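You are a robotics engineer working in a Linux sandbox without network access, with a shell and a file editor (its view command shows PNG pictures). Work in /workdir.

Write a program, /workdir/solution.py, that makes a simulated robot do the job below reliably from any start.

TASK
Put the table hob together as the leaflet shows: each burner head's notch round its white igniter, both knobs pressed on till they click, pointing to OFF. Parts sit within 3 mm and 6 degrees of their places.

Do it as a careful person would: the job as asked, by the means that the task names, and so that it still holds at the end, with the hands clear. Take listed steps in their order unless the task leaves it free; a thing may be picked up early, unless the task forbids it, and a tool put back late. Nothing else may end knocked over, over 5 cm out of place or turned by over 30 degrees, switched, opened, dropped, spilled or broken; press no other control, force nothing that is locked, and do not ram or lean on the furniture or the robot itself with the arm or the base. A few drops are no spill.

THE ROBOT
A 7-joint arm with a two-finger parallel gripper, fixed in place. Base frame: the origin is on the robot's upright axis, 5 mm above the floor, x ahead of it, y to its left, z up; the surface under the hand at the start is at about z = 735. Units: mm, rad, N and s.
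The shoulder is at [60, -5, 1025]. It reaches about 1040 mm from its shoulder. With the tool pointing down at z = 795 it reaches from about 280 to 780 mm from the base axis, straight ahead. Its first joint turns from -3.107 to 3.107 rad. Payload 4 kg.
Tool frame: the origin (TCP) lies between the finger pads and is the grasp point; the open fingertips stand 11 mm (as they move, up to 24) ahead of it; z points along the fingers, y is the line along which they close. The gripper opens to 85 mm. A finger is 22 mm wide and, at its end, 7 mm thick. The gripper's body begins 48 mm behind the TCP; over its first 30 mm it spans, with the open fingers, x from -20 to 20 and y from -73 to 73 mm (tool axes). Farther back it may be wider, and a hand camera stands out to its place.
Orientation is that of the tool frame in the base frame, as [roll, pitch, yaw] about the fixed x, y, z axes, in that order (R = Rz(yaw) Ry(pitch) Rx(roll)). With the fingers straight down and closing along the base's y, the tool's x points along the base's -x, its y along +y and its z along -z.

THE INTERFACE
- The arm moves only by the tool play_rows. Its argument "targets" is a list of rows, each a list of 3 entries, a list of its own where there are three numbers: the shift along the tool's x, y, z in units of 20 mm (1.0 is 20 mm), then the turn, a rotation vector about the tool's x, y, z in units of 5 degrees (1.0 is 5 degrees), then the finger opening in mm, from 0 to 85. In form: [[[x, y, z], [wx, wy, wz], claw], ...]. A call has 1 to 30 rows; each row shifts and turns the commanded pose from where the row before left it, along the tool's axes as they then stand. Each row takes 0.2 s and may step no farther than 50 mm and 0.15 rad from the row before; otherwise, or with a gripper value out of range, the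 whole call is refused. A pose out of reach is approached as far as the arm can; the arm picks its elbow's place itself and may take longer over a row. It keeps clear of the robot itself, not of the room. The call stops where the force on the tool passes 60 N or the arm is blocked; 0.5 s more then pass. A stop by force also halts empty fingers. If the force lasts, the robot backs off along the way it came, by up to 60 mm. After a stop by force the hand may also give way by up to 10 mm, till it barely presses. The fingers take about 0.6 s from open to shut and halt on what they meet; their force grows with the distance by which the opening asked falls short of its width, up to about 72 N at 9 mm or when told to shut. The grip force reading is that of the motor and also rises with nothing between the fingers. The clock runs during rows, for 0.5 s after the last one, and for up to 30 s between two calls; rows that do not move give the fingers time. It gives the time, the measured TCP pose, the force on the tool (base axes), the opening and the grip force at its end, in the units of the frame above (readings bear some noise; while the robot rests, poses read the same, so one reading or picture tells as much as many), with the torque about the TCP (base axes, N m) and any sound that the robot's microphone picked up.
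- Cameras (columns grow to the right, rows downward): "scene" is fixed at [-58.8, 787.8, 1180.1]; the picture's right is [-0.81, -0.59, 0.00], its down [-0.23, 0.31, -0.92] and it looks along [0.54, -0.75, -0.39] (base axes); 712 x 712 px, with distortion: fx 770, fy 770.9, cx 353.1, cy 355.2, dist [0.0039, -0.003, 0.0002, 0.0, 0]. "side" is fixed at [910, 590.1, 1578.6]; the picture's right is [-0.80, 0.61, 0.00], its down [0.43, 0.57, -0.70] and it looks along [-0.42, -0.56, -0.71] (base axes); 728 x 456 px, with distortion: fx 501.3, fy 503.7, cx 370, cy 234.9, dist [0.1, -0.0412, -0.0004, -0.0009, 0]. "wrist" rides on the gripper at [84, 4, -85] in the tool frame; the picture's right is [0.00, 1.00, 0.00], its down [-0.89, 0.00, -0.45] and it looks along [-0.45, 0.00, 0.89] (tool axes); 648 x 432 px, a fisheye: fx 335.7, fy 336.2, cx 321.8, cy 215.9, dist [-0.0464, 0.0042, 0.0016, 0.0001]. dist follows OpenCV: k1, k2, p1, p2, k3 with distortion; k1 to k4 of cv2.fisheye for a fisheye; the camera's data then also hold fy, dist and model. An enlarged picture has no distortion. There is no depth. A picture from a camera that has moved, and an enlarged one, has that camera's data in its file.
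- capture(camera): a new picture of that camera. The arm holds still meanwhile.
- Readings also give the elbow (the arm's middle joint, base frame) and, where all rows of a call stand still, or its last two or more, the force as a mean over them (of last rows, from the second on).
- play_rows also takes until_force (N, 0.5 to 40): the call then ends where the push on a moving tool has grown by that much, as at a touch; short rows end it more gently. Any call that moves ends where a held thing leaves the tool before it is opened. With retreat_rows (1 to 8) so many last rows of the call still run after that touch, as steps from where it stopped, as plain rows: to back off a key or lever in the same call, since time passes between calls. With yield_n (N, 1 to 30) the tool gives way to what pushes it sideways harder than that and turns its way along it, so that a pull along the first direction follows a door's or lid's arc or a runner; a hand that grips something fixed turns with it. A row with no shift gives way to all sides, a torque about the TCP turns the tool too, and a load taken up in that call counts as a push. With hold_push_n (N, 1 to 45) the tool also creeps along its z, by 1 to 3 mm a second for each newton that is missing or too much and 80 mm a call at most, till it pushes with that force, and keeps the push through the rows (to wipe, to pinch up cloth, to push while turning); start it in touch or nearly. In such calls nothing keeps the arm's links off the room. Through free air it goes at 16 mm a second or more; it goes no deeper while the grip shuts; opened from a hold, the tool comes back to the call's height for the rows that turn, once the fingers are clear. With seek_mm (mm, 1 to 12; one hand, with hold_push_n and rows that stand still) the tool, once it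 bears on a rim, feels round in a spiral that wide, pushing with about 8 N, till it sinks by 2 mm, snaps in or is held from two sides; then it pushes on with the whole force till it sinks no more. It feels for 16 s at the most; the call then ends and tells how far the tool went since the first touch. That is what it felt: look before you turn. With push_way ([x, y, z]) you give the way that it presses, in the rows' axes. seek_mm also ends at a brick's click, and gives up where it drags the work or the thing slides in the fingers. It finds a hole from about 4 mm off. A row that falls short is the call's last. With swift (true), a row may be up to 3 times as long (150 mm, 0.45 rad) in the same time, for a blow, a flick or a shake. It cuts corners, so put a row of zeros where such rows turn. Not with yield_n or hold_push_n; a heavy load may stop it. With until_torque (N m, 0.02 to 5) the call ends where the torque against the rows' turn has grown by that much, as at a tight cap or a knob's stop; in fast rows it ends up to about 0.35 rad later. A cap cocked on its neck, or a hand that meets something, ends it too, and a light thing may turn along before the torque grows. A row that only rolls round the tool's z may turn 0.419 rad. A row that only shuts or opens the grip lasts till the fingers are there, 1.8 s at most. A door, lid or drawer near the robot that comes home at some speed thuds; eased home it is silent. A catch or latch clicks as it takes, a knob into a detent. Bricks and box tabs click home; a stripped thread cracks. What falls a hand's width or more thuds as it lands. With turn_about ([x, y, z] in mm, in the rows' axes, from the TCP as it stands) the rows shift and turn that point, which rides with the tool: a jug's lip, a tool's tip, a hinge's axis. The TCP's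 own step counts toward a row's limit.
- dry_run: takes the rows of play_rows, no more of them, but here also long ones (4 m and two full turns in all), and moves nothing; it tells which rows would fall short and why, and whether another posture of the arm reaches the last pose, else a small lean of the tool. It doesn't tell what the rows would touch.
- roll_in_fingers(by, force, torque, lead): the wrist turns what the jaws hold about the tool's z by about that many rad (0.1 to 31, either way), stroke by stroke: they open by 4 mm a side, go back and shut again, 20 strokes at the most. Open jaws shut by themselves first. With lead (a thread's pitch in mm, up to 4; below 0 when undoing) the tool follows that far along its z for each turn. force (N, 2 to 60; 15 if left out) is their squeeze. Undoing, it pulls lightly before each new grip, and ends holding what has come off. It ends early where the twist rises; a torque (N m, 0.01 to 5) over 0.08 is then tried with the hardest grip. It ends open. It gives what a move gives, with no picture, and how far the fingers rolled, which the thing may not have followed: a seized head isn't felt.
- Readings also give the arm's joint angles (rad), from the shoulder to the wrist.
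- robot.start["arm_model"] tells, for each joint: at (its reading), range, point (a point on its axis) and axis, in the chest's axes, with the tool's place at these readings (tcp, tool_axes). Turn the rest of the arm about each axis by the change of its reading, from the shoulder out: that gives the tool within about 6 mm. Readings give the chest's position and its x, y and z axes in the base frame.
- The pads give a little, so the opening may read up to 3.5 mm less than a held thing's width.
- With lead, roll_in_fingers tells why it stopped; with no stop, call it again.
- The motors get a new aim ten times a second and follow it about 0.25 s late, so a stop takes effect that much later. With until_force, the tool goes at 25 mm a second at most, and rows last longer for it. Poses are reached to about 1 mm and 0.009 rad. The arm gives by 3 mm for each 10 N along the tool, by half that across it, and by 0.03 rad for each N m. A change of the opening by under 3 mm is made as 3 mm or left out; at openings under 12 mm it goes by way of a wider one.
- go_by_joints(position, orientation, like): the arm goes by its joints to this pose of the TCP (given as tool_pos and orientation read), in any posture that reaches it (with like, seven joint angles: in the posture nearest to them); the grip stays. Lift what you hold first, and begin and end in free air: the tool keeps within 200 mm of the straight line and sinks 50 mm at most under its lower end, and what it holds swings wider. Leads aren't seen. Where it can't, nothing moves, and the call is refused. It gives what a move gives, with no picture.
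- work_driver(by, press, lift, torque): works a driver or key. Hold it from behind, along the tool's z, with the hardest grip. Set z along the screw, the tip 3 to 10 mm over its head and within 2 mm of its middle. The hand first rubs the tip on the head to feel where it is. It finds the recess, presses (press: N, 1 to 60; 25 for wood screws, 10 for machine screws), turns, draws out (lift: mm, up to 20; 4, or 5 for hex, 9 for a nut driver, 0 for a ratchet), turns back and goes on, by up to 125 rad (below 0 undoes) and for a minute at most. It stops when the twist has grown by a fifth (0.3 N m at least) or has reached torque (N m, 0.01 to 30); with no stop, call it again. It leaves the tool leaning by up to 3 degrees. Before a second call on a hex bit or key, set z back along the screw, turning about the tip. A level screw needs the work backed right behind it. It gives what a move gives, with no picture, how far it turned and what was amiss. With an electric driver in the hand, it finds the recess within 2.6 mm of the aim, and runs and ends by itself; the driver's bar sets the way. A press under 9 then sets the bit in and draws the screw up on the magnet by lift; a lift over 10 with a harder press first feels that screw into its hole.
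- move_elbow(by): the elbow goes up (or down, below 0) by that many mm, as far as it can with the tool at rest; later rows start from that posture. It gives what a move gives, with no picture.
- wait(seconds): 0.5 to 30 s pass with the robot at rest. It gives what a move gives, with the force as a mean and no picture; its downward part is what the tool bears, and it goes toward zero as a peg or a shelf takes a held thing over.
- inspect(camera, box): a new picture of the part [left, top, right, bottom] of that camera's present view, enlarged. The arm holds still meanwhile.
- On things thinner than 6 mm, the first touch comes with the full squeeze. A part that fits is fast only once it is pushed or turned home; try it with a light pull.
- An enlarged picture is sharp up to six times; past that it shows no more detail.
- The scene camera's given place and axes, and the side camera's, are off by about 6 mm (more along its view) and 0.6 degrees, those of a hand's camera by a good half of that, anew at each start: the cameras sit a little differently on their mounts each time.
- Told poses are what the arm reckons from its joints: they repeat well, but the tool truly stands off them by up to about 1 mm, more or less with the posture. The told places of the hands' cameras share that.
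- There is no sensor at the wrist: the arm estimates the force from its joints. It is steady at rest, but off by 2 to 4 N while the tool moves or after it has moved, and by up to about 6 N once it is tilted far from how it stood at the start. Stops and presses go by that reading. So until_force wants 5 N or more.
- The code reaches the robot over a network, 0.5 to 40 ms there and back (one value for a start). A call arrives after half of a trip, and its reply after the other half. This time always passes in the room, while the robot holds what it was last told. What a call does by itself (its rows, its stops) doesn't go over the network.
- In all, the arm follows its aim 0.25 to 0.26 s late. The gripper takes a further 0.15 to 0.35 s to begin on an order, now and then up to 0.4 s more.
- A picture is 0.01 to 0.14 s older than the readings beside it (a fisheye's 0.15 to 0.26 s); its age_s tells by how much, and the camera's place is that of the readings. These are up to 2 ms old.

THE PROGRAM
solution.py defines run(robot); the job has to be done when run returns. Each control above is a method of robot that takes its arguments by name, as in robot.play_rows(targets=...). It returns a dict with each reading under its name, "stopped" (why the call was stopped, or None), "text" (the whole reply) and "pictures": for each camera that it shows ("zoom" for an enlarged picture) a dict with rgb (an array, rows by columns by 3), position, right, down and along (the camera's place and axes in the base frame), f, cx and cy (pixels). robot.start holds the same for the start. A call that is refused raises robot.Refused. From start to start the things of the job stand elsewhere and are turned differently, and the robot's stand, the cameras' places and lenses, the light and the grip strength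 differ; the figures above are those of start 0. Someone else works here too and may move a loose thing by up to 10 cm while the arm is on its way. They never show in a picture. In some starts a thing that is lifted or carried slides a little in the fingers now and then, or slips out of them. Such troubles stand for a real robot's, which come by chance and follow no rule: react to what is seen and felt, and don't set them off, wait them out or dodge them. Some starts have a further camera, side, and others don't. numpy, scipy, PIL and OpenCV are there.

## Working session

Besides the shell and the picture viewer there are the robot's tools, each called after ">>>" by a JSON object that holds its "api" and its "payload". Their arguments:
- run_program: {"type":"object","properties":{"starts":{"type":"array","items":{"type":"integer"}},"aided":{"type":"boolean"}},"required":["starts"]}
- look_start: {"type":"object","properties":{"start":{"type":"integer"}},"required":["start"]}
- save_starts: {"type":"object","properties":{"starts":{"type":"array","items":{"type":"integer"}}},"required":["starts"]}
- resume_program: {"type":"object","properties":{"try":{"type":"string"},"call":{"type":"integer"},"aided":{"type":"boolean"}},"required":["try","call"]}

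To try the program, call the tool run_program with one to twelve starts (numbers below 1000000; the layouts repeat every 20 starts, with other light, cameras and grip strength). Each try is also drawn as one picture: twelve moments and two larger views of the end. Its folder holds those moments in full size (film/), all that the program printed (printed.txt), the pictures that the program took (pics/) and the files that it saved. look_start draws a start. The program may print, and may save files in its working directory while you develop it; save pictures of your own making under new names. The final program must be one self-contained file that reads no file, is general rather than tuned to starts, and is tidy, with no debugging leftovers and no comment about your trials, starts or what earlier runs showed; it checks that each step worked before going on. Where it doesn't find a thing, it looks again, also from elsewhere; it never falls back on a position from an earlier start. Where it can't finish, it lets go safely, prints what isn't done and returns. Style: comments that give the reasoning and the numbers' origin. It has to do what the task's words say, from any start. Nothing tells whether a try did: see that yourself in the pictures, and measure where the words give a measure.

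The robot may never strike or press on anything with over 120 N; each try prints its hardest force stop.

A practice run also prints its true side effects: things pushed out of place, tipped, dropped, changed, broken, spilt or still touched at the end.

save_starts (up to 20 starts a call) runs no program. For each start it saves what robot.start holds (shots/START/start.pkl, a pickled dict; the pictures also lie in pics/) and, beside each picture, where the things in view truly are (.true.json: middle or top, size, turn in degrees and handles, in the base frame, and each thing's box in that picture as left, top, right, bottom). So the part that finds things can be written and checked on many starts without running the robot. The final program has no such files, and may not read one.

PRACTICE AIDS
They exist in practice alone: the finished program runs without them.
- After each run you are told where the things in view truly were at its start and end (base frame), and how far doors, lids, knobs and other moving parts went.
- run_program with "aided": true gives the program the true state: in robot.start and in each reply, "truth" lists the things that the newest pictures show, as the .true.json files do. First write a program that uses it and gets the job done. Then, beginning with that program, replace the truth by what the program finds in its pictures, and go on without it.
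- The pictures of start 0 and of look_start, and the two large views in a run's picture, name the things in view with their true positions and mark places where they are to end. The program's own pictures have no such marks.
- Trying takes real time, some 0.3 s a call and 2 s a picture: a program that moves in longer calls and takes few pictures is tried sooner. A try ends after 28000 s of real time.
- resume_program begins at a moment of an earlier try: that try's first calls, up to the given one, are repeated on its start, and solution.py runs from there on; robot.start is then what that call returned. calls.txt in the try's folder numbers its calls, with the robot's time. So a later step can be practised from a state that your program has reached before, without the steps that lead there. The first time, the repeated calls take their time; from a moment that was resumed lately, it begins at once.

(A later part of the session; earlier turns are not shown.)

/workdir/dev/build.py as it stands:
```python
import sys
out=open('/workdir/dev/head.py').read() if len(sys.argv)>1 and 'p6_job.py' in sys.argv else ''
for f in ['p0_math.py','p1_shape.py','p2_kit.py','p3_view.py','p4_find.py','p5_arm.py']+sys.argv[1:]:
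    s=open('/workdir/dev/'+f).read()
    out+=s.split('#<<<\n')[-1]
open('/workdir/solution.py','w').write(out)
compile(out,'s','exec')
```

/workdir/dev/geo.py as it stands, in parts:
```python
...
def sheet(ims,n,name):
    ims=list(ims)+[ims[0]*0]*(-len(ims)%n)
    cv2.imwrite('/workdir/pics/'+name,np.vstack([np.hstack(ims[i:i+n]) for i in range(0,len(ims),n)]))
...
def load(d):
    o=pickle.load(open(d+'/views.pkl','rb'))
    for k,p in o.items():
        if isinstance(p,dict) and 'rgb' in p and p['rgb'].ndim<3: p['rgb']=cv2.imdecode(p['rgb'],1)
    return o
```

>>> {"api": "run_program", "payload": {"starts": [20,21,22,23,25,26,27,28,29,30,31,12], "aided": true}}

```text
start 20: the program ran to its end; ended at 66 s after 47 calls; force stops 0; side effects: none; picture: runs/006_start20/film.png
truly, at the start (base frame, mm): table hob middle [451.0, -24.0, 773.0], turned -74.0 degrees; drip dish middle [341.0, 349.0, 751.0], turned 176.0 degrees; large burner head middle [529.0, 224.0, 756.0], turned -141.0 degrees; large burner cap middle [461.0, 237.0, 749.0], turned 108.0 degrees; pan support middle [536.0, 404.0, 770.0], turned -132.0 degrees; drip dish middle [388.0, -435.0, 751.0], turned 163.0 degrees; small burner head middle [733.0, -307.0, 747.0], turned -117.0 degrees; small burner cap middle [473.0, -300.0, 749.0], turned 91.0 degrees; pan support middle [563.0, -433.0, 770.0], turned 125.0 degrees; hob knob middle [321.0, 184.0, 755.0], turned 147.0 degrees; hob knob middle [367.0, -292.0, 755.0], turned 54.0 degrees; parts board middle [492.0, -353.0, 739.0], turned -81.0 degrees
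truly, at the end (base frame, mm): table hob middle [451.0, -24.0, 773.0], turned -74.0 degrees; drip dish middle [341.0, 349.0, 751.0], turned 176.0 degrees; large burner head middle [529.0, 224.0, 756.0], turned -141.0 degrees; large burner cap middle [461.0, 237.0, 749.0], turned 108.0 degrees; pan support middle [536.0, 404.0, 770.0], turned -132.0 degrees; drip dish middle [388.0, -435.0, 751.0], turned 163.0 degrees; small burner head middle [733.0, -307.0, 747.0], turned -117.0 degrees; small burner cap middle [473.0, -300.0, 749.0], turned 91.0 degrees; pan support middle [563.0, -433.0, 770.0], turned 125.0 degrees; hob knob middle [321.0, 184.0, 755.0], turned 147.0 degrees; hob knob middle [367.0, -292.0, 755.0], turned 54.0 degrees; parts board middle [456.0, 302.0, 739.0], turned -86.0 degrees

start 21: the program ran to its end; ended at 61 s after 45 calls; force stops 0; side effects: none; picture: runs/006_start21/film.png
truly, at the start (base frame, mm): table hob middle [502.0, 255.0, 783.0], turned -45.0 degrees; drip dish middle [118.0, 489.0, 756.0], turned 164.0 degrees; large burner head middle [349.0, 540.0, 762.0], turned -44.0 degrees; large burner cap middle [299.0, 431.0, 754.0], turned -143.0 degrees; pan support middle [254.0, 642.0, 776.0], turned 75.0 degrees; drip dish middle [721.0, -143.0, 756.0], turned -161.0 degrees; small burner head middle [696.0, 119.0, 762.0], turned -61.0 degrees; small burner cap middle [546.0, -59.0, 754.0], turned -162.0 degrees; pan support middle [792.0, 15.0, 778.0], turned -165.0 degrees; hob knob middle [192.0, 328.0, 761.0], turned -173.0 degrees; hob knob middle [648.0, 39.0, 761.0], turned 76.0 degrees; parts board middle [242.0, 473.0, 744.0], turned -46.0 degrees
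truly, at the end (base frame, mm): table hob middle [502.0, 255.0, 783.0], turned -45.0 degrees; drip dish middle [118.0, 489.0, 756.0], turned 164.0 degrees; large burner head middle [349.0, 540.0, 762.0], turned -44.0 degrees; large burner cap middle [299.0, 431.0, 754.0], turned -143.0 degrees; pan support middle [254.0, 642.0, 776.0], turned 75.0 degrees; drip dish middle [721.0, -143.0, 756.0], turned -161.0 degrees; small burner head middle [696.0, 119.0, 762.0], turned -61.0 degrees; small burner cap middle [546.0, -59.0, 754.0], turned -162.0 degrees; pan support middle [792.0, 15.0, 778.0], turned -165.0 degrees; hob knob middle [192.0, 328.0, 761.0], turned -173.0 degrees; hob knob middle [648.0, 39.0, 761.0], turned 76.0 degrees; parts board middle [242.0, 473.0, 744.0], turned -46.0 degrees

start 22: the program ran to its end; ended at 62 s after 47 calls; force stops 0; side effects: none; picture: runs/006_start22/film.png
truly, at the start (base frame, mm): table hob middle [426.0, 311.0, 790.0], turned -53.0 degrees; drip dish middle [35.0, 542.0, 765.0], turned 28.0 degrees; large burner head middle [309.0, 565.0, 770.0], turned 163.0 degrees; large burner cap middle [205.0, 477.0, 763.0], turned 159.0 degrees; pan support middle [211.0, 699.0, 783.0], turned 62.0 degrees; drip dish middle [670.0, -75.0, 765.0], turned -123.0 degrees; small burner head middle [691.0, 229.0, 770.0], turned -68.0 degrees; small burner cap middle [517.0, 21.0, 761.0], turned -3.0 degrees; pan support middle [797.0, 78.0, 785.0], turned -94.0 degrees; hob knob middle [174.0, 415.0, 770.0], turned 168.0 degrees; hob knob middle [609.0, 72.0, 770.0], turned -12.0 degrees; parts board middle [690.0, 75.0, 753.0], turned -44.0 degrees
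truly, at the end (base frame, mm): table hob middle [426.0, 311.0, 790.0], turned -53.0 degrees; drip dish middle [35.0, 542.0, 765.0], turned 28.0 degrees; large burner head middle [309.0, 565.0, 770.0], turned 163.0 degrees; large burner cap middle [205.0, 477.0, 763.0], turned 159.0 degrees; pan support middle [211.0, 699.0, 783.0], turned 62.0 degrees; drip dish middle [670.0, -75.0, 765.0], turned -123.0 degrees; small burner head middle [691.0, 229.0, 770.0], turned -68.0 degrees; small burner cap middle [517.0, 21.0, 761.0], turned -3.0 degrees; pan support middle [797.0, 78.0, 785.0], turned -94.0 degrees; hob knob middle [174.0, 415.0, 770.0], turned 168.0 degrees; hob knob middle [609.0, 72.0, 770.0], turned -12.0 degrees; parts board middle [173.0, 544.0, 753.0], turned -53.0 degrees; table hob leaflet middle [629.0, 582.0, 873.0], turned -58.0 degrees

start 23: the program ran to its end; ended at 67 s after 51 calls; force stops 0; side effects: none; picture: runs/006_start23/film.png
truly, at the start (base frame, mm): table hob middle [498.0, 136.0, 788.0], turned -48.0 degrees; drip dish middle [197.0, 371.0, 765.0], turned -82.0 degrees; large burner head middle [443.0, 424.0, 770.0], turned -6.0 degrees; large burner cap middle [355.0, 367.0, 763.0], turned -108.0 degrees; pan support middle [303.0, 534.0, 785.0], turned -102.0 degrees; drip dish middle [664.0, -240.0, 765.0], turned 100.0 degrees; small burner head middle [720.0, 7.0, 770.0], turned -84.0 degrees; small burner cap middle [626.0, -97.0, 763.0], turned 142.0 degrees; pan support middle [833.0, -106.0, 785.0], turned -92.0 degrees; hob knob middle [260.0, 201.0, 761.0], turned 25.0 degrees; hob knob middle [614.0, -147.0, 770.0], turned -111.0 degrees
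truly, at the end (base frame, mm): table hob middle [498.0, 136.0, 788.0], turned -48.0 degrees; drip dish middle [197.0, 371.0, 765.0], turned -82.0 degrees; large burner head middle [443.0, 424.0, 770.0], turned -6.0 degrees; large burner cap middle [355.0, 367.0, 763.0], turned -108.0 degrees; pan support middle [303.0, 534.0, 785.0], turned -102.0 degrees; drip dish middle [664.0, -240.0, 765.0], turned 100.0 degrees; small burner head middle [720.0, 7.0, 770.0], turned -84.0 degrees; small burner cap middle [626.0, -97.0, 763.0], turned 142.0 degrees; pan support middle [833.0, -106.0, 785.0], turned -92.0 degrees; hob knob middle [260.0, 201.0, 761.0], turned 25.0 degrees; hob knob middle [614.0, -147.0, 770.0], turned -111.0 degrees; parts board middle [317.0, 420.0, 753.0], turned -48.0 degrees

start 25: the program ran to its end; ended at 66 s after 49 calls; force stops 0; side effects: none; picture: runs/006_start25/film.png
truly, at the start (base frame, mm): table hob middle [459.0, 218.0, 786.0], turned -46.0 degrees; drip dish middle [113.0, 493.0, 761.0], turned -15.0 degrees; large burner head middle [391.0, 522.0, 767.0], turned 20.0 degrees; large burner cap middle [295.0, 418.0, 759.0], turned -2.0 degrees; pan support middle [273.0, 645.0, 782.0], turned -37.0 degrees; drip dish middle [658.0, -191.0, 761.0], turned 34.0 degrees; small burner head middle [723.0, 137.0, 767.0], turned 69.0 degrees; small burner cap middle [576.0, 2.0, 759.0], turned -40.0 degrees; pan support middle [757.0, -23.0, 782.0], turned -18.0 degrees; hob knob middle [177.0, 364.0, 766.0], turned -119.0 degrees; hob knob middle [574.0, -152.0, 766.0], turned -41.0 degrees; parts board middle [244.0, 497.0, 749.0], turned -53.0 degrees
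truly, at the end (base frame, mm): table hob middle [459.0, 218.0, 786.0], turned -46.0 degrees; drip dish middle [113.0, 493.0, 761.0], turned -15.0 degrees; large burner head middle [391.0, 522.0, 767.0], turned 20.0 degrees; large burner cap middle [295.0, 418.0, 759.0], turned -2.0 degrees; pan support middle [273.0, 645.0, 782.0], turned -37.0 degrees; drip dish middle [658.0, -191.0, 761.0], turned 34.0 degrees; small burner head middle [723.0, 137.0, 767.0], turned 69.0 degrees; small burner cap middle [576.0, 2.0, 759.0], turned -40.0 degrees; pan support middle [757.0, -23.0, 782.0], turned -18.0 degrees; hob knob middle [177.0, 364.0, 766.0], turned -119.0 degrees; hob knob middle [574.0, -152.0, 766.0], turned -41.0 degrees; parts board middle [244.0, 497.0, 749.0], turned -53.0 degrees

start 26: the program ran to its end; ended at 63 s after 47 calls; force stops 0; side effects: none; picture: runs/006_start26/film.png
truly, at the start (base frame, mm): table hob middle [522.0, -24.0, 785.0], turned -105.0 degrees; drip dish middle [489.0, 349.0, 762.0], turned 70.0 degrees; large burner head middle [688.0, 220.0, 767.0], turned 158.0 degrees; large burner cap middle [554.0, 236.0, 760.0], turned 4.0 degrees; pan support middle [628.0, 367.0, 782.0], turned -143.0 degrees; drip dish middle [386.0, -395.0, 762.0], turned -52.0 degrees; small burner head middle [600.0, -332.0, 767.0], turned 147.0 degrees; small burner cap middle [532.0, -295.0, 760.0], turned -164.0 degrees; pan support middle [646.0, -490.0, 779.0], turned 75.0 degrees; hob knob middle [412.0, 255.0, 767.0], turned -139.0 degrees; hob knob middle [397.0, -291.0, 767.0], turned 159.0 degrees; parts board middle [557.0, 319.0, 751.0], turned -90.0 degrees
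truly, at the end (base frame, mm): table hob middle [522.0, -24.0, 785.0], turned -105.0 degrees; drip dish middle [489.0, 349.0, 762.0], turned 70.0 degrees; large burner head middle [688.0, 220.0, 767.0], turned 158.0 degrees; large burner cap middle [554.0, 236.0, 760.0], turned 4.0 degrees; pan support middle [628.0, 367.0, 782.0], turned -143.0 degrees; drip dish middle [386.0, -395.0, 762.0], turned -52.0 degrees; small burner head middle [600.0, -332.0, 767.0], turned 147.0 degrees; small burner cap middle [532.0, -295.0, 760.0], turned -164.0 degrees; pan support middle [646.0, -490.0, 779.0], turned 75.0 degrees; hob knob middle [412.0, 255.0, 767.0], turned -139.0 degrees; hob knob middle [397.0, -291.0, 767.0], turned 159.0 degrees; parts board middle [557.0, 319.0, 751.0], turned -90.0 degrees

start 27: the program ran to its end; ended at 60 s after 45 calls; force stops 0; side effects: none; picture: runs/006_start27/film.png
truly, at the start (base frame, mm): table hob middle [442.0, 319.0, 789.0], turned -40.0 degrees; drip dish middle [32.0, 544.0, 764.0], turned 97.0 degrees; large burner head middle [322.0, 608.0, 770.0], turned -103.0 degrees; large burner cap middle [288.0, 509.0, 763.0], turned -131.0 degrees; pan support middle [213.0, 655.0, 785.0], turned 164.0 degrees; drip dish middle [697.0, -55.0, 765.0], turned -179.0 degrees; small burner head middle [697.0, 257.0, 770.0], turned 19.0 degrees; small burner cap middle [529.0, 29.0, 763.0], turned 109.0 degrees; pan support middle [850.0, 123.0, 783.0], turned 112.0 degrees; hob knob middle [170.0, 434.0, 770.0], turned -62.0 degrees; hob knob middle [785.0, 37.0, 770.0], turned 84.0 degrees; parts board middle [685.0, 86.0, 754.0], turned -38.0 degrees; parts board middle [206.0, 567.0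, 754.0], turned -42.0 degrees
truly, at the end (base frame, mm): table hob middle [442.0, 319.0, 789.0], turned -40.0 degrees; drip dish middle [32.0, 544.0, 764.0], turned 97.0 degrees; large burner head middle [322.0, 608.0, 770.0], turned -103.0 degrees; large burner cap middle [288.0, 509.0, 763.0], turned -131.0 degrees; pan support middle [213.0, 655.0, 785.0], turned 164.0 degrees; drip dish middle [697.0, -55.0, 765.0], turned -179.0 degrees; small burner head middle [697.0, 257.0, 770.0], turned 19.0 degrees; small burner cap middle [529.0, 29.0, 763.0], turned 109.0 degrees; pan support middle [850.0, 123.0, 783.0], turned 112.0 degrees; hob knob middle [170.0, 434.0, 770.0], turned -62.0 degrees; hob knob middle [785.0, 37.0, 770.0], turned 84.0 degrees; parts board middle [206.0, 567.0, 754.0], turned -42.0 degrees

start 28: the program ran to its end; ended at 63 s after 45 calls; force stops 0; side effects: none; picture: runs/006_start28/film.png
truly, at the start (base frame, mm): table hob middle [505.0, 105.0, 769.0], turned -57.0 degrees; drip dish middle [184.0, 508.0, 745.0], turned -149.0 degrees; large burner head middle [509.0, 460.0, 743.0], turned -160.0 degrees; large burner cap middle [299.0, 362.0, 744.0], turned 33.0 degrees; pan support middle [356.0, 599.0, 764.0], turned -167.0 degrees; drip dish middle [706.0, -286.0, 745.0], turned -86.0 degrees; small burner head middle [766.0, -34.0, 751.0], turned 92.0 degrees; small burner cap middle [592.0, -199.0, 744.0], turned -39.0 degrees; pan support middle [871.0, -124.0, 764.0], turned -122.0 degrees; hob knob middle [239.0, 306.0, 750.0], turned 10.0 degrees; hob knob middle [573.0, -132.0, 750.0], turned -118.0 degrees
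truly, at the end (base frame, mm): table hob middle [505.0, 105.0, 769.0], turned -57.0 degrees; drip dish middle [184.0, 508.0, 745.0], turned -149.0 degrees; large burner head middle [509.0, 460.0, 743.0], turned -160.0 degrees; large burner cap middle [299.0, 362.0, 744.0], turned 33.0 degrees; pan support middle [356.0, 599.0, 764.0], turned -167.0 degrees; drip dish middle [706.0, -286.0, 745.0], turned -86.0 degrees; small burner head middle [766.0, -34.0, 751.0], turned 92.0 degrees; small burner cap middle [592.0, -199.0, 744.0], turned -39.0 degrees; pan support middle [871.0, -124.0, 764.0], turned -122.0 degrees; hob knob middle [239.0, 306.0, 750.0], turned 10.0 degrees; hob knob middle [573.0, -132.0, 750.0], turned -118.0 degrees; parts board middle [312.0, 453.0, 734.0], turned -62.0 degrees

start 29: the program ran to its end; ended at 64 s after 45 calls; force stops 0; side effects: none; picture: runs/006_start29/film.png
truly, at the start (base frame, mm): table hob middle [544.0, 108.0, 773.0], turned -62.0 degrees; drip dish middle [220.0, 370.0, 747.0], turned 178.0 degrees; large burner head middle [472.0, 390.0, 753.0], turned 68.0 degrees; large burner cap middle [363.0, 318.0, 745.0], turned -86.0 degrees; pan support middle [385.0, 545.0, 766.0], turned -170.0 degrees; drip dish middle [654.0, -339.0, 747.0], turned -18.0 degrees; small burner head middle [758.0, -83.0, 753.0], turned 34.0 degrees; small burner cap middle [577.0, -216.0, 745.0], turned 47.0 degrees; pan support middle [821.0, -205.0, 769.0], turned -179.0 degrees; hob knob middle [255.0, 218.0, 752.0], turned 2.0 degrees; hob knob middle [610.0, -137.0, 752.0], turned 174.0 degrees; parts board middle [333.0, 385.0, 735.0], turned -59.0 degrees; table hob leaflet middle [836.0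, 186.0, 862.0], turned -51.0 degrees
truly, at the end (base frame, mm): table hob middle [544.0, 108.0, 773.0], turned -62.0 degrees; drip dish middle [220.0, 370.0, 747.0], turned 178.0 degrees; large burner head middle [472.0, 390.0, 753.0], turned 68.0 degrees; large burner cap middle [363.0, 318.0, 745.0], turned -86.0 degrees; pan support middle [385.0, 545.0, 766.0], turned -170.0 degrees; drip dish middle [654.0, -339.0, 747.0], turned -18.0 degrees; small burner head middle [758.0, -83.0, 753.0], turned 34.0 degrees; small burner cap middle [577.0, -216.0, 745.0], turned 47.0 degrees; pan support middle [821.0, -205.0, 769.0], turned -179.0 degrees; hob knob middle [255.0, 218.0, 752.0], turned 2.0 degrees; hob knob middle [610.0, -137.0, 752.0], turned 174.0 degrees; parts board middle [333.0, 385.0, 735.0], turned -59.0 degrees

start 30: the program ran to its end; ended at 61 s after 45 calls; force stops 0; side effects: none; picture: runs/006_start30/film.png
truly, at the start (base frame, mm): table hob middle [538.0, 225.0, 778.0], turned -63.0 degrees; drip dish middle [234.0, 580.0, 754.0], turned 96.0 degrees; large burner head middle [466.0, 463.0, 759.0], turned 18.0 degrees; large burner cap middle [366.0, 446.0, 752.0], turned 22.0 degrees; pan support middle [462.0, 679.0, 771.0], turned 47.0 degrees; drip dish middle [588.0, -220.0, 754.0], turned 130.0 degrees; small burner head middle [753.0, 78.0, 759.0], turned -141.0 degrees; small burner cap middle [522.0, -73.0, 752.0], turned 155.0 degrees; pan support middle [788.0, -64.0, 774.0], turned 100.0 degrees; hob knob middle [287.0, 435.0, 759.0], turned -36.0 degrees; hob knob middle [585.0, -16.0, 759.0], turned 20.0 degrees; parts board middle [687.0, -77.0, 742.0], turned -60.0 degrees
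truly, at the end (base frame, mm): table hob middle [538.0, 225.0, 778.0], turned -63.0 degrees; drip dish middle [234.0, 580.0, 754.0], turned 96.0 degrees; large burner head middle [466.0, 463.0, 759.0], turned 18.0 degrees; large burner cap middle [366.0, 446.0, 752.0], turned 22.0 degrees; pan support middle [462.0, 679.0, 771.0], turned 47.0 degrees; drip dish middle [588.0, -220.0, 754.0], turned 130.0 degrees; small burner head middle [753.0, 78.0, 759.0], turned -141.0 degrees; small burner cap middle [522.0, -73.0, 752.0], turned 155.0 degrees; pan support middle [788.0, -64.0, 774.0], turned 100.0 degrees; hob knob middle [287.0, 435.0, 759.0], turned -36.0 degrees; hob knob middle [585.0, -16.0, 759.0], turned 20.0 degrees; parts board middle [356.0, 529.0, 742.0], turned -72.0 degrees

start 31: the program ran to its end; ended at 64 s after 47 calls; force stops 0; side effects: none; picture: runs/006_start31/film.png
truly, at the start (base frame, mm): table hob middle [441.0, 79.0, 769.0], turned -64.0 degrees; drip dish middle [267.0, 426.0, 746.0], turned 157.0 degrees; large burner head middle [538.0, 394.0, 751.0], turned 152.0 degrees; large burner cap middle [421.0, 311.0, 744.0], turned -55.0 degrees; pan support middle [440.0, 534.0, 765.0], turned -7.0 degrees; drip dish middle [522.0, -348.0, 746.0], turned 49.0 degrees; small burner head middle [686.0, -112.0, 751.0], turned -104.0 degrees; small burner cap middle [581.0, -110.0, 744.0], turned 91.0 degrees; pan support middle [752.0, -250.0, 763.0], turned -25.0 degrees; hob knob middle [306.0, 290.0, 751.0], turned -41.0 degrees; hob knob middle [434.0, -212.0, 751.0], turned 97.0 degrees; parts board middle [385.0, 404.0, 735.0], turned -63.0 degrees; table hob leaflet middle [803.0, 129.0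, 859.0], turned -66.0 degrees
truly, at the end (base frame, mm): table hob middle [441.0, 79.0, 769.0], turned -64.0 degrees; drip dish middle [267.0, 426.0, 746.0], turned 157.0 degrees; large burner head middle [538.0, 394.0, 751.0], turned 152.0 degrees; large burner cap middle [421.0, 311.0, 744.0], turned -55.0 degrees; pan support middle [440.0, 534.0, 765.0], turned -7.0 degrees; drip dish middle [522.0, -348.0, 746.0], turned 49.0 degrees; small burner head middle [686.0, -112.0, 751.0], turned -104.0 degrees; small burner cap middle [581.0, -110.0, 744.0], turned 91.0 degrees; pan support middle [752.0, -250.0, 763.0], turned -25.0 degrees; hob knob middle [306.0, 290.0, 751.0], turned -41.0 degrees; hob knob middle [434.0, -212.0, 751.0], turned 97.0 degrees; parts board middle [385.0, 404.0, 735.0], turned -63.0 degrees

start 12: the program ran to its end; ended at 62 s after 49 calls; force stops 0; side effects: none; picture: runs/006_start12/film.png
truly, at the start (base frame, mm): table hob middle [371.0, 295.0, 775.0], turned -27.0 degrees; drip dish middle [-15.0, 484.0, 753.0], turned -174.0 degrees; large burner head middle [243.0, 623.0, 758.0], turned 139.0 degrees; large burner cap middle [139.0, 483.0, 751.0], turned 80.0 degrees; pan support middle [80.0, 625.0, 772.0], turned 118.0 degrees; drip dish middle [653.0, -3.0, 753.0], turned 124.0 degrees; small burner head middle [650.0, 281.0, 758.0], turned 178.0 degrees; small burner cap middle [528.0, 134.0, 751.0], turned -96.0 degrees; pan support middle [753.0, 156.0, 772.0], turned -104.0 degrees; hob knob middle [71.0, 387.0, 758.0], turned -119.0 degrees; hob knob middle [549.0, 31.0, 758.0], turned -105.0 degrees; parts board middle [83.0, 546.0, 742.0], turned -28.0 degrees; table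 hob leaflet middle [575.0, 558.0, 868.0], turned -36.0 degrees
truly, at the end (base frame, mm): table hob middle [371.0, 295.0, 775.0], turned -27.0 degrees; drip dish middle [-15.0, 484.0, 753.0], turned -174.0 degrees; large burner head middle [243.0, 623.0, 758.0], turned 139.0 degrees; large burner cap middle [139.0, 483.0, 751.0], turned 80.0 degrees; pan support middle [80.0, 625.0, 772.0], turned 118.0 degrees; drip dish middle [653.0, -3.0, 753.0], turned 124.0 degrees; small burner head middle [650.0, 281.0, 758.0], turned 178.0 degrees; small burner cap middle [528.0, 134.0, 751.0], turned -96.0 degrees; pan support middle [753.0, 156.0, 772.0], turned -104.0 degrees; hob knob middle [71.0, 387.0, 758.0], turned -119.0 degrees; hob knob middle [549.0, 31.0, 758.0], turned -105.0 degrees; parts board middle [83.0, 546.0, 742.0], turned -28.0 degrees
```

>>> {"api": "run_program", "payload": {"starts": [13,34,35,36,37,18,39], "aided": true}}

```text
start 13: the program ran to its end; ended at 66 s after 49 calls; force stops 0; side effects: none; picture: runs/007_start13/film.png
truly, at the start (base frame, mm): table hob middle [437.0, 136.0, 777.0], turned -57.0 degrees; drip dish middle [208.0, 454.0, 751.0], turned -104.0 degrees; large burner head middle [455.0, 429.0, 757.0], turned 70.0 degrees; large burner cap middle [344.0, 377.0, 749.0], turned 55.0 degrees; pan support middle [357.0, 596.0, 770.0], turned 5.0 degrees; drip dish middle [534.0, -276.0, 751.0], turned -39.0 degrees; small burner head middle [709.0, 24.0, 749.0], turned 128.0 degrees; small burner cap middle [533.0, -109.0, 749.0], turned -100.0 degrees; pan support middle [691.0, -188.0, 772.0], turned -154.0 degrees; hob knob middle [208.0, 307.0, 753.0], turned -32.0 degrees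; hob knob middle [431.0, -142.0, 748.0], turned 163.0 degrees; parts board middle [631.0, -170.0, 740.0], turned -65.0 degrees; table hob leaflet middle [765.0, 239.0, 863.0], turned -57.0 degrees
truly, at the end (base frame, mm): table hob middle [437.0, 136.0, 777.0], turned -57.0 degrees; drip dish middle [208.0, 454.0, 751.0], turned -104.0 degrees; large burner head middle [455.0, 429.0, 757.0], turned 70.0 degrees; large burner cap middle [344.0, 377.0, 749.0], turned 55.0 degrees; pan support middle [357.0, 596.0, 770.0], turned 5.0 degrees; drip dish middle [534.0, -276.0, 751.0], turned -39.0 degrees; small burner head middle [709.0, 24.0, 749.0], turned 128.0 degrees; small burner cap middle [533.0, -109.0, 749.0], turned -100.0 degrees; pan support middle [691.0, -188.0, 772.0], turned -154.0 degrees; hob knob middle [208.0, 307.0, 753.0], turned -32.0 degrees; hob knob middle [431.0, -142.0, 748.0], turned 163.0 degrees; parts board middle [315.0, 448.0, 740.0], turned -61.0 degrees

start 34: the program ran to its end; ended at 61 s after 45 calls; force stops 0; side effects: none; picture: runs/007_start34/film.png
truly, at the start (base frame, mm): table hob middle [477.0, 187.0, 778.0], turned -56.0 degrees; drip dish middle [188.0, 399.0, 752.0], turned 79.0 degrees; large burner head middle [407.0, 421.0, 758.0], turned -109.0 degrees; large burner cap middle [310.0, 377.0, 751.0], turned -138.0 degrees; pan support middle [368.0, 636.0, 771.0], turned 82.0 degrees; drip dish middle [616.0, -277.0, 752.0], turned 100.0 degrees; small burner head middle [702.0, 44.0, 758.0], turned 166.0 degrees; small burner cap middle [561.0, -127.0, 751.0], turned -137.0 degrees; pan support middle [801.0, -102.0, 774.0], turned -151.0 degrees; hob knob middle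 [243.0, 563.0, 758.0], turned 114.0 degrees; hob knob middle [481.0, -147.0, 758.0], turned 25.0 degrees; parts board middle [279.0, 458.0, 741.0], turned -57.0 degrees
truly, at the end (base frame, mm): table hob middle [477.0, 187.0, 778.0], turned -56.0 degrees; drip dish middle [188.0, 399.0, 752.0], turned 79.0 degrees; large burner head middle [407.0, 421.0, 758.0], turned -109.0 degrees; large burner cap middle [310.0, 377.0, 751.0], turned -138.0 degrees; pan support middle [368.0, 636.0, 771.0], turned 82.0 degrees; drip dish middle [616.0, -277.0, 752.0], turned 100.0 degrees; small burner head middle [702.0, 44.0, 758.0], turned 166.0 degrees; small burner cap middle [561.0, -127.0, 751.0], turned -137.0 degrees; pan support middle [801.0, -102.0, 774.0], turned -151.0 degrees; hob knob middle [243.0, 563.0, 758.0], turned 114.0 degrees; hob knob middle [481.0, -147.0, 758.0], turned 25.0 degrees; parts board middle [279.0, 458.0, 741.0], turned -57.0 degrees

start 35: the program ran to its end; ended at 63 s after 47 calls; force stops 0; side effects: none; picture: runs/007_start35/film.png
truly, at the start (base frame, mm): table hob middle [459.0, 264.0, 778.0], turned -48.0 degrees; drip dish middle [80.0, 466.0, 754.0], turned -144.0 degrees; large burner head middle [371.0, 522.0, 760.0], turned 168.0 degrees; large burner cap middle [277.0, 447.0, 753.0], turned 58.0 degrees; pan support middle [219.0, 664.0, 774.0], turned 82.0 degrees; drip dish middle [661.0, -135.0, 754.0], turned 140.0 degrees; small burner head middle [696.0, 158.0, 760.0], turned -19.0 degrees; small burner cap middle [665.0, 59.0, 753.0], turned 22.0 degrees; pan support middle [861.0, 45.0, 772.0], turned -129.0 degrees; hob knob middle [242.0, 385.0, 759.0], turned -48.0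 degrees; hob knob middle [518.0, -43.0, 759.0], turned -149.0 degrees; parts board middle [216.0, 517.0, 743.0], turned -45.0 degrees
truly, at the end (base frame, mm): table hob middle [459.0, 264.0, 778.0], turned -48.0 degrees; drip dish middle [80.0, 466.0, 754.0], turned -144.0 degrees; large burner head middle [371.0, 522.0, 760.0], turned 168.0 degrees; large burner cap middle [277.0, 447.0, 753.0], turned 58.0 degrees; pan support middle [219.0, 664.0, 774.0], turned 82.0 degrees; drip dish middle [661.0, -135.0, 754.0], turned 140.0 degrees; small burner head middle [696.0, 158.0, 760.0], turned -19.0 degrees; small burner cap middle [665.0, 59.0, 753.0], turned 22.0 degrees; pan support middle [861.0, 45.0, 772.0], turned -129.0 degrees; hob knob middle [242.0, 385.0, 759.0], turned -48.0 degrees; hob knob middle [518.0, -43.0, 759.0], turned -149.0 degrees; parts board middle [216.0, 517.0, 743.0], turned -45.0 degrees

start 36: the program ran to its end; ended at 66 s after 49 calls; force stops 0; side effects: none; picture: runs/007_start36/film.png
truly, at the start (base frame, mm): table hob middle [456.0, -58.0, 786.0], turned -91.0 degrees; drip dish middle [417.0, 375.0, 759.0], turned 78.0 degrees; large burner head middle [613.0, 249.0, 765.0], turned -50.0 degrees; large burner cap middle [461.0, 224.0, 757.0], turned 85.0 degrees; pan support middle [598.0, 400.0, 778.0], turned 4.0 degrees; drip dish middle [337.0, -459.0, 759.0], turned -57.0 degrees; small burner head middle [598.0, -283.0, 765.0], turned 97.0 degrees; small burner cap middle [457.0, -305.0, 757.0], turned -35.0 degrees; pan support middle [567.0, -432.0, 781.0], turned 14.0 degrees; hob knob middle [323.0, 238.0, 764.0], turned -77.0 degrees; hob knob middle [402.0, -302.0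, 764.0], turned 11.0 degrees; parts board middle [460.0, 285.0, 746.0], turned -92.0 degrees
truly, at the end (base frame, mm): table hob middle [456.0, -58.0, 786.0], turned -91.0 degrees; drip dish middle [417.0, 375.0, 759.0], turned 78.0 degrees; large burner head middle [613.0, 249.0, 765.0], turned -50.0 degrees; large burner cap middle [461.0, 224.0, 757.0], turned 85.0 degrees; pan support middle [598.0, 400.0, 778.0], turned 4.0 degrees; drip dish middle [337.0, -459.0, 759.0], turned -57.0 degrees; small burner head middle [598.0, -283.0, 765.0], turned 97.0 degrees; small burner cap middle [457.0, -305.0, 757.0], turned -35.0 degrees; pan support middle [567.0, -432.0, 781.0], turned 14.0 degrees; hob knob middle [323.0, 238.0, 764.0], turned -77.0 degrees; hob knob middle [402.0, -302.0, 764.0], turned 11.0 degrees; parts board middle [460.0, 285.0, 746.0], turned -92.0 degrees

start 37: the program ran to its end; ended at 67 s after 50 calls; force stops 0; side effects: none; picture: runs/007_start37/film.png
truly, at the start (base frame, mm): table hob middle [357.0, 316.0, 777.0], turned -46.0 degrees; drip dish middle [-44.0, 535.0, 753.0], turned -19.0 degrees; large burner head middle [301.0, 646.0, 759.0], turned 41.0 degrees; large burner cap middle [181.0, 535.0, 751.0], turned 149.0 degrees; pan support middle [97.0, 719.0, 773.0], turned -140.0 degrees; drip dish middle [671.0, -38.0, 753.0], turned -128.0 degrees; small burner head middle [636.0, 279.0, 759.0], turned -92.0 degrees; small burner cap middle [567.0, 196.0, 751.0], turned 139.0 degrees; pan support middle [784.0, 248.0, 773.0], turned -89.0 degrees; hob knob middle [119.0, 437.0, 758.0], turned -81.0 degrees; hob knob middle [561.0, 55.0, 758.0], turned -151.0 degrees; parts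 board middle [650.0, 131.0, 742.0], turned -35.0 degrees
truly, at the end (base frame, mm): table hob middle [357.0, 316.0, 777.0], turned -46.0 degrees; drip dish middle [-44.0, 535.0, 753.0], turned -19.0 degrees; large burner head middle [301.0, 646.0, 759.0], turned 41.0 degrees; large burner cap middle [181.0, 535.0, 751.0], turned 149.0 degrees; pan support middle [97.0, 719.0, 773.0], turned -140.0 degrees; drip dish middle [671.0, -38.0, 753.0], turned -128.0 degrees; small burner head middle [636.0, 279.0, 759.0], turned -92.0 degrees; small burner cap middle [567.0, 196.0, 751.0], turned 139.0 degrees; pan support middle [784.0, 248.0, 773.0], turned -89.0 degrees; hob knob middle [119.0, 437.0, 758.0], turned -81.0 degrees; hob knob middle [561.0, 55.0, 758.0], turned -151.0 degrees; parts board middle [125.0, 579.0, 742.0], turned -31.0 degrees

start 18: the program ran to its end; ended at 69 s after 51 calls; force stops 0; side effects: none; picture: runs/007_start18/film.png
truly, at the start (base frame, mm): table hob middle [488.0, 90.0, 770.0], turned -95.0 degrees; drip dish middle [332.0, 584.0, 744.0], turned 158.0 degrees; large burner head middle [654.0, 347.0, 744.0], turned -1.0 degrees; large burner cap middle [403.0, 372.0, 744.0], turned -33.0 degrees; pan support middle [602.0, 517.0, 764.0], turned 150.0 degrees; drip dish middle [357.0, -380.0, 746.0], turned 115.0 degrees; small burner head middle [690.0, -179.0, 744.0], turned -178.0 degrees; small burner cap middle [443.0, -171.0, 744.0], turned -74.0 degrees; pan support middle [643.0, -334.0, 763.0], turned 25.0 degrees; hob knob middle [284.0, 283.0, 744.0], turned 129.0 degrees; hob knob middle [531.0, -158.0, 751.0], turned 33.0 degrees; parts board middle [444.0, 434.0, 735.0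], turned -101.0 degrees; table hob leaflet middle [746.0, 94.0, 858.0], turned -83.0 degrees
truly, at the end (base frame, mm): table hob middle [488.0, 90.0, 770.0], turned -95.0 degrees; drip dish middle [332.0, 584.0, 744.0], turned 158.0 degrees; large burner head middle [654.0, 347.0, 744.0], turned -1.0 degrees; large burner cap middle [403.0, 372.0, 744.0], turned -33.0 degrees; pan support middle [602.0, 517.0, 764.0], turned 150.0 degrees; drip dish middle [357.0, -380.0, 746.0], turned 115.0 degrees; small burner head middle [690.0, -179.0, 744.0], turned -178.0 degrees; small burner cap middle [443.0, -171.0, 744.0], turned -74.0 degrees; pan support middle [643.0, -334.0, 763.0], turned 25.0 degrees; hob knob middle [284.0, 283.0, 744.0], turned 129.0 degrees; hob knob middle [531.0, -158.0, 751.0], turned 33.0 degrees; parts board middle [444.0, 434.0, 735.0], turned -101.0 degrees

start 39: the program ran to its end; ended at 62 s after 45 calls; force stops 0; side effects: none; picture: runs/007_start39/film.png
truly, at the start (base frame, mm): table hob middle [423.0, -231.0, 786.0], turned -100.0 degrees; drip dish middle [399.0, 165.0, 761.0], turned -121.0 degrees; large burner head middle [589.0, 17.0, 766.0], turned -63.0 degrees; large burner cap middle [477.0, 53.0, 759.0], turned 68.0 degrees; pan support middle [564.0, 128.0, 782.0], turned -51.0 degrees; drip dish middle [297.0, -673.0, 761.0], turned 49.0 degrees; small burner head middle [556.0, -499.0, 766.0], turned 117.0 degrees; small burner cap middle [361.0, -514.0, 759.0], turned 125.0 degrees; pan support middle [550.0, -679.0, 780.0], turned -71.0 degrees; hob knob middle [352.0, 80.0, 766.0], turned 35.0 degrees; hob knob middle [275.0, -532.0, 766.0], turned -91.0 degrees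; parts board middle [411.0, -597.0, 749.0], turned -92.0 degrees
truly, at the end (base frame, mm): table hob middle [423.0, -231.0, 786.0], turned -100.0 degrees; drip dish middle [399.0, 165.0, 761.0], turned -121.0 degrees; large burner head middle [589.0, 17.0, 766.0], turned -63.0 degrees; large burner cap middle [477.0, 53.0, 759.0], turned 68.0 degrees; pan support middle [564.0, 128.0, 782.0], turned -51.0 degrees; drip dish middle [297.0, -673.0, 761.0], turned 49.0 degrees; small burner head middle [556.0, -499.0, 766.0], turned 117.0 degrees; small burner cap middle [361.0, -514.0, 759.0], turned 125.0 degrees; pan support middle [550.0, -679.0, 780.0], turned -71.0 degrees; hob knob middle [352.0, 80.0, 766.0], turned 35.0 degrees; hob knob middle [275.0, -532.0, 766.0], turned -91.0 degrees; parts board middle [488.0, 117.0, 749.0], turned -104.0 degrees
```

```bash
cd /workdir/dev
python3 - <<'E'
from geo import *
ims=[];lf=[]
for d in sorted(glob.glob('../runs/00[67]_*')):
    o=load(d)
    for k in ('sur1_1',):
        im=cv2.resize(o[k]['rgb'][:,:,::-1],(270,270),interpolation=cv2.INTER_AREA); cv2.putText(im,d[-2:],(5,20),0,.7,(0,255,255),2); ims.append(im)
    lf.append(cv2.resize(o['leaf']['rgb'][:300,100:548,::-1],(378,253),interpolation=cv2.INTER_AREA))
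sheet(ims,7,'o.jpg'); sheet(lf,5,'l.jpg')
E
```

```text
(no output)
```

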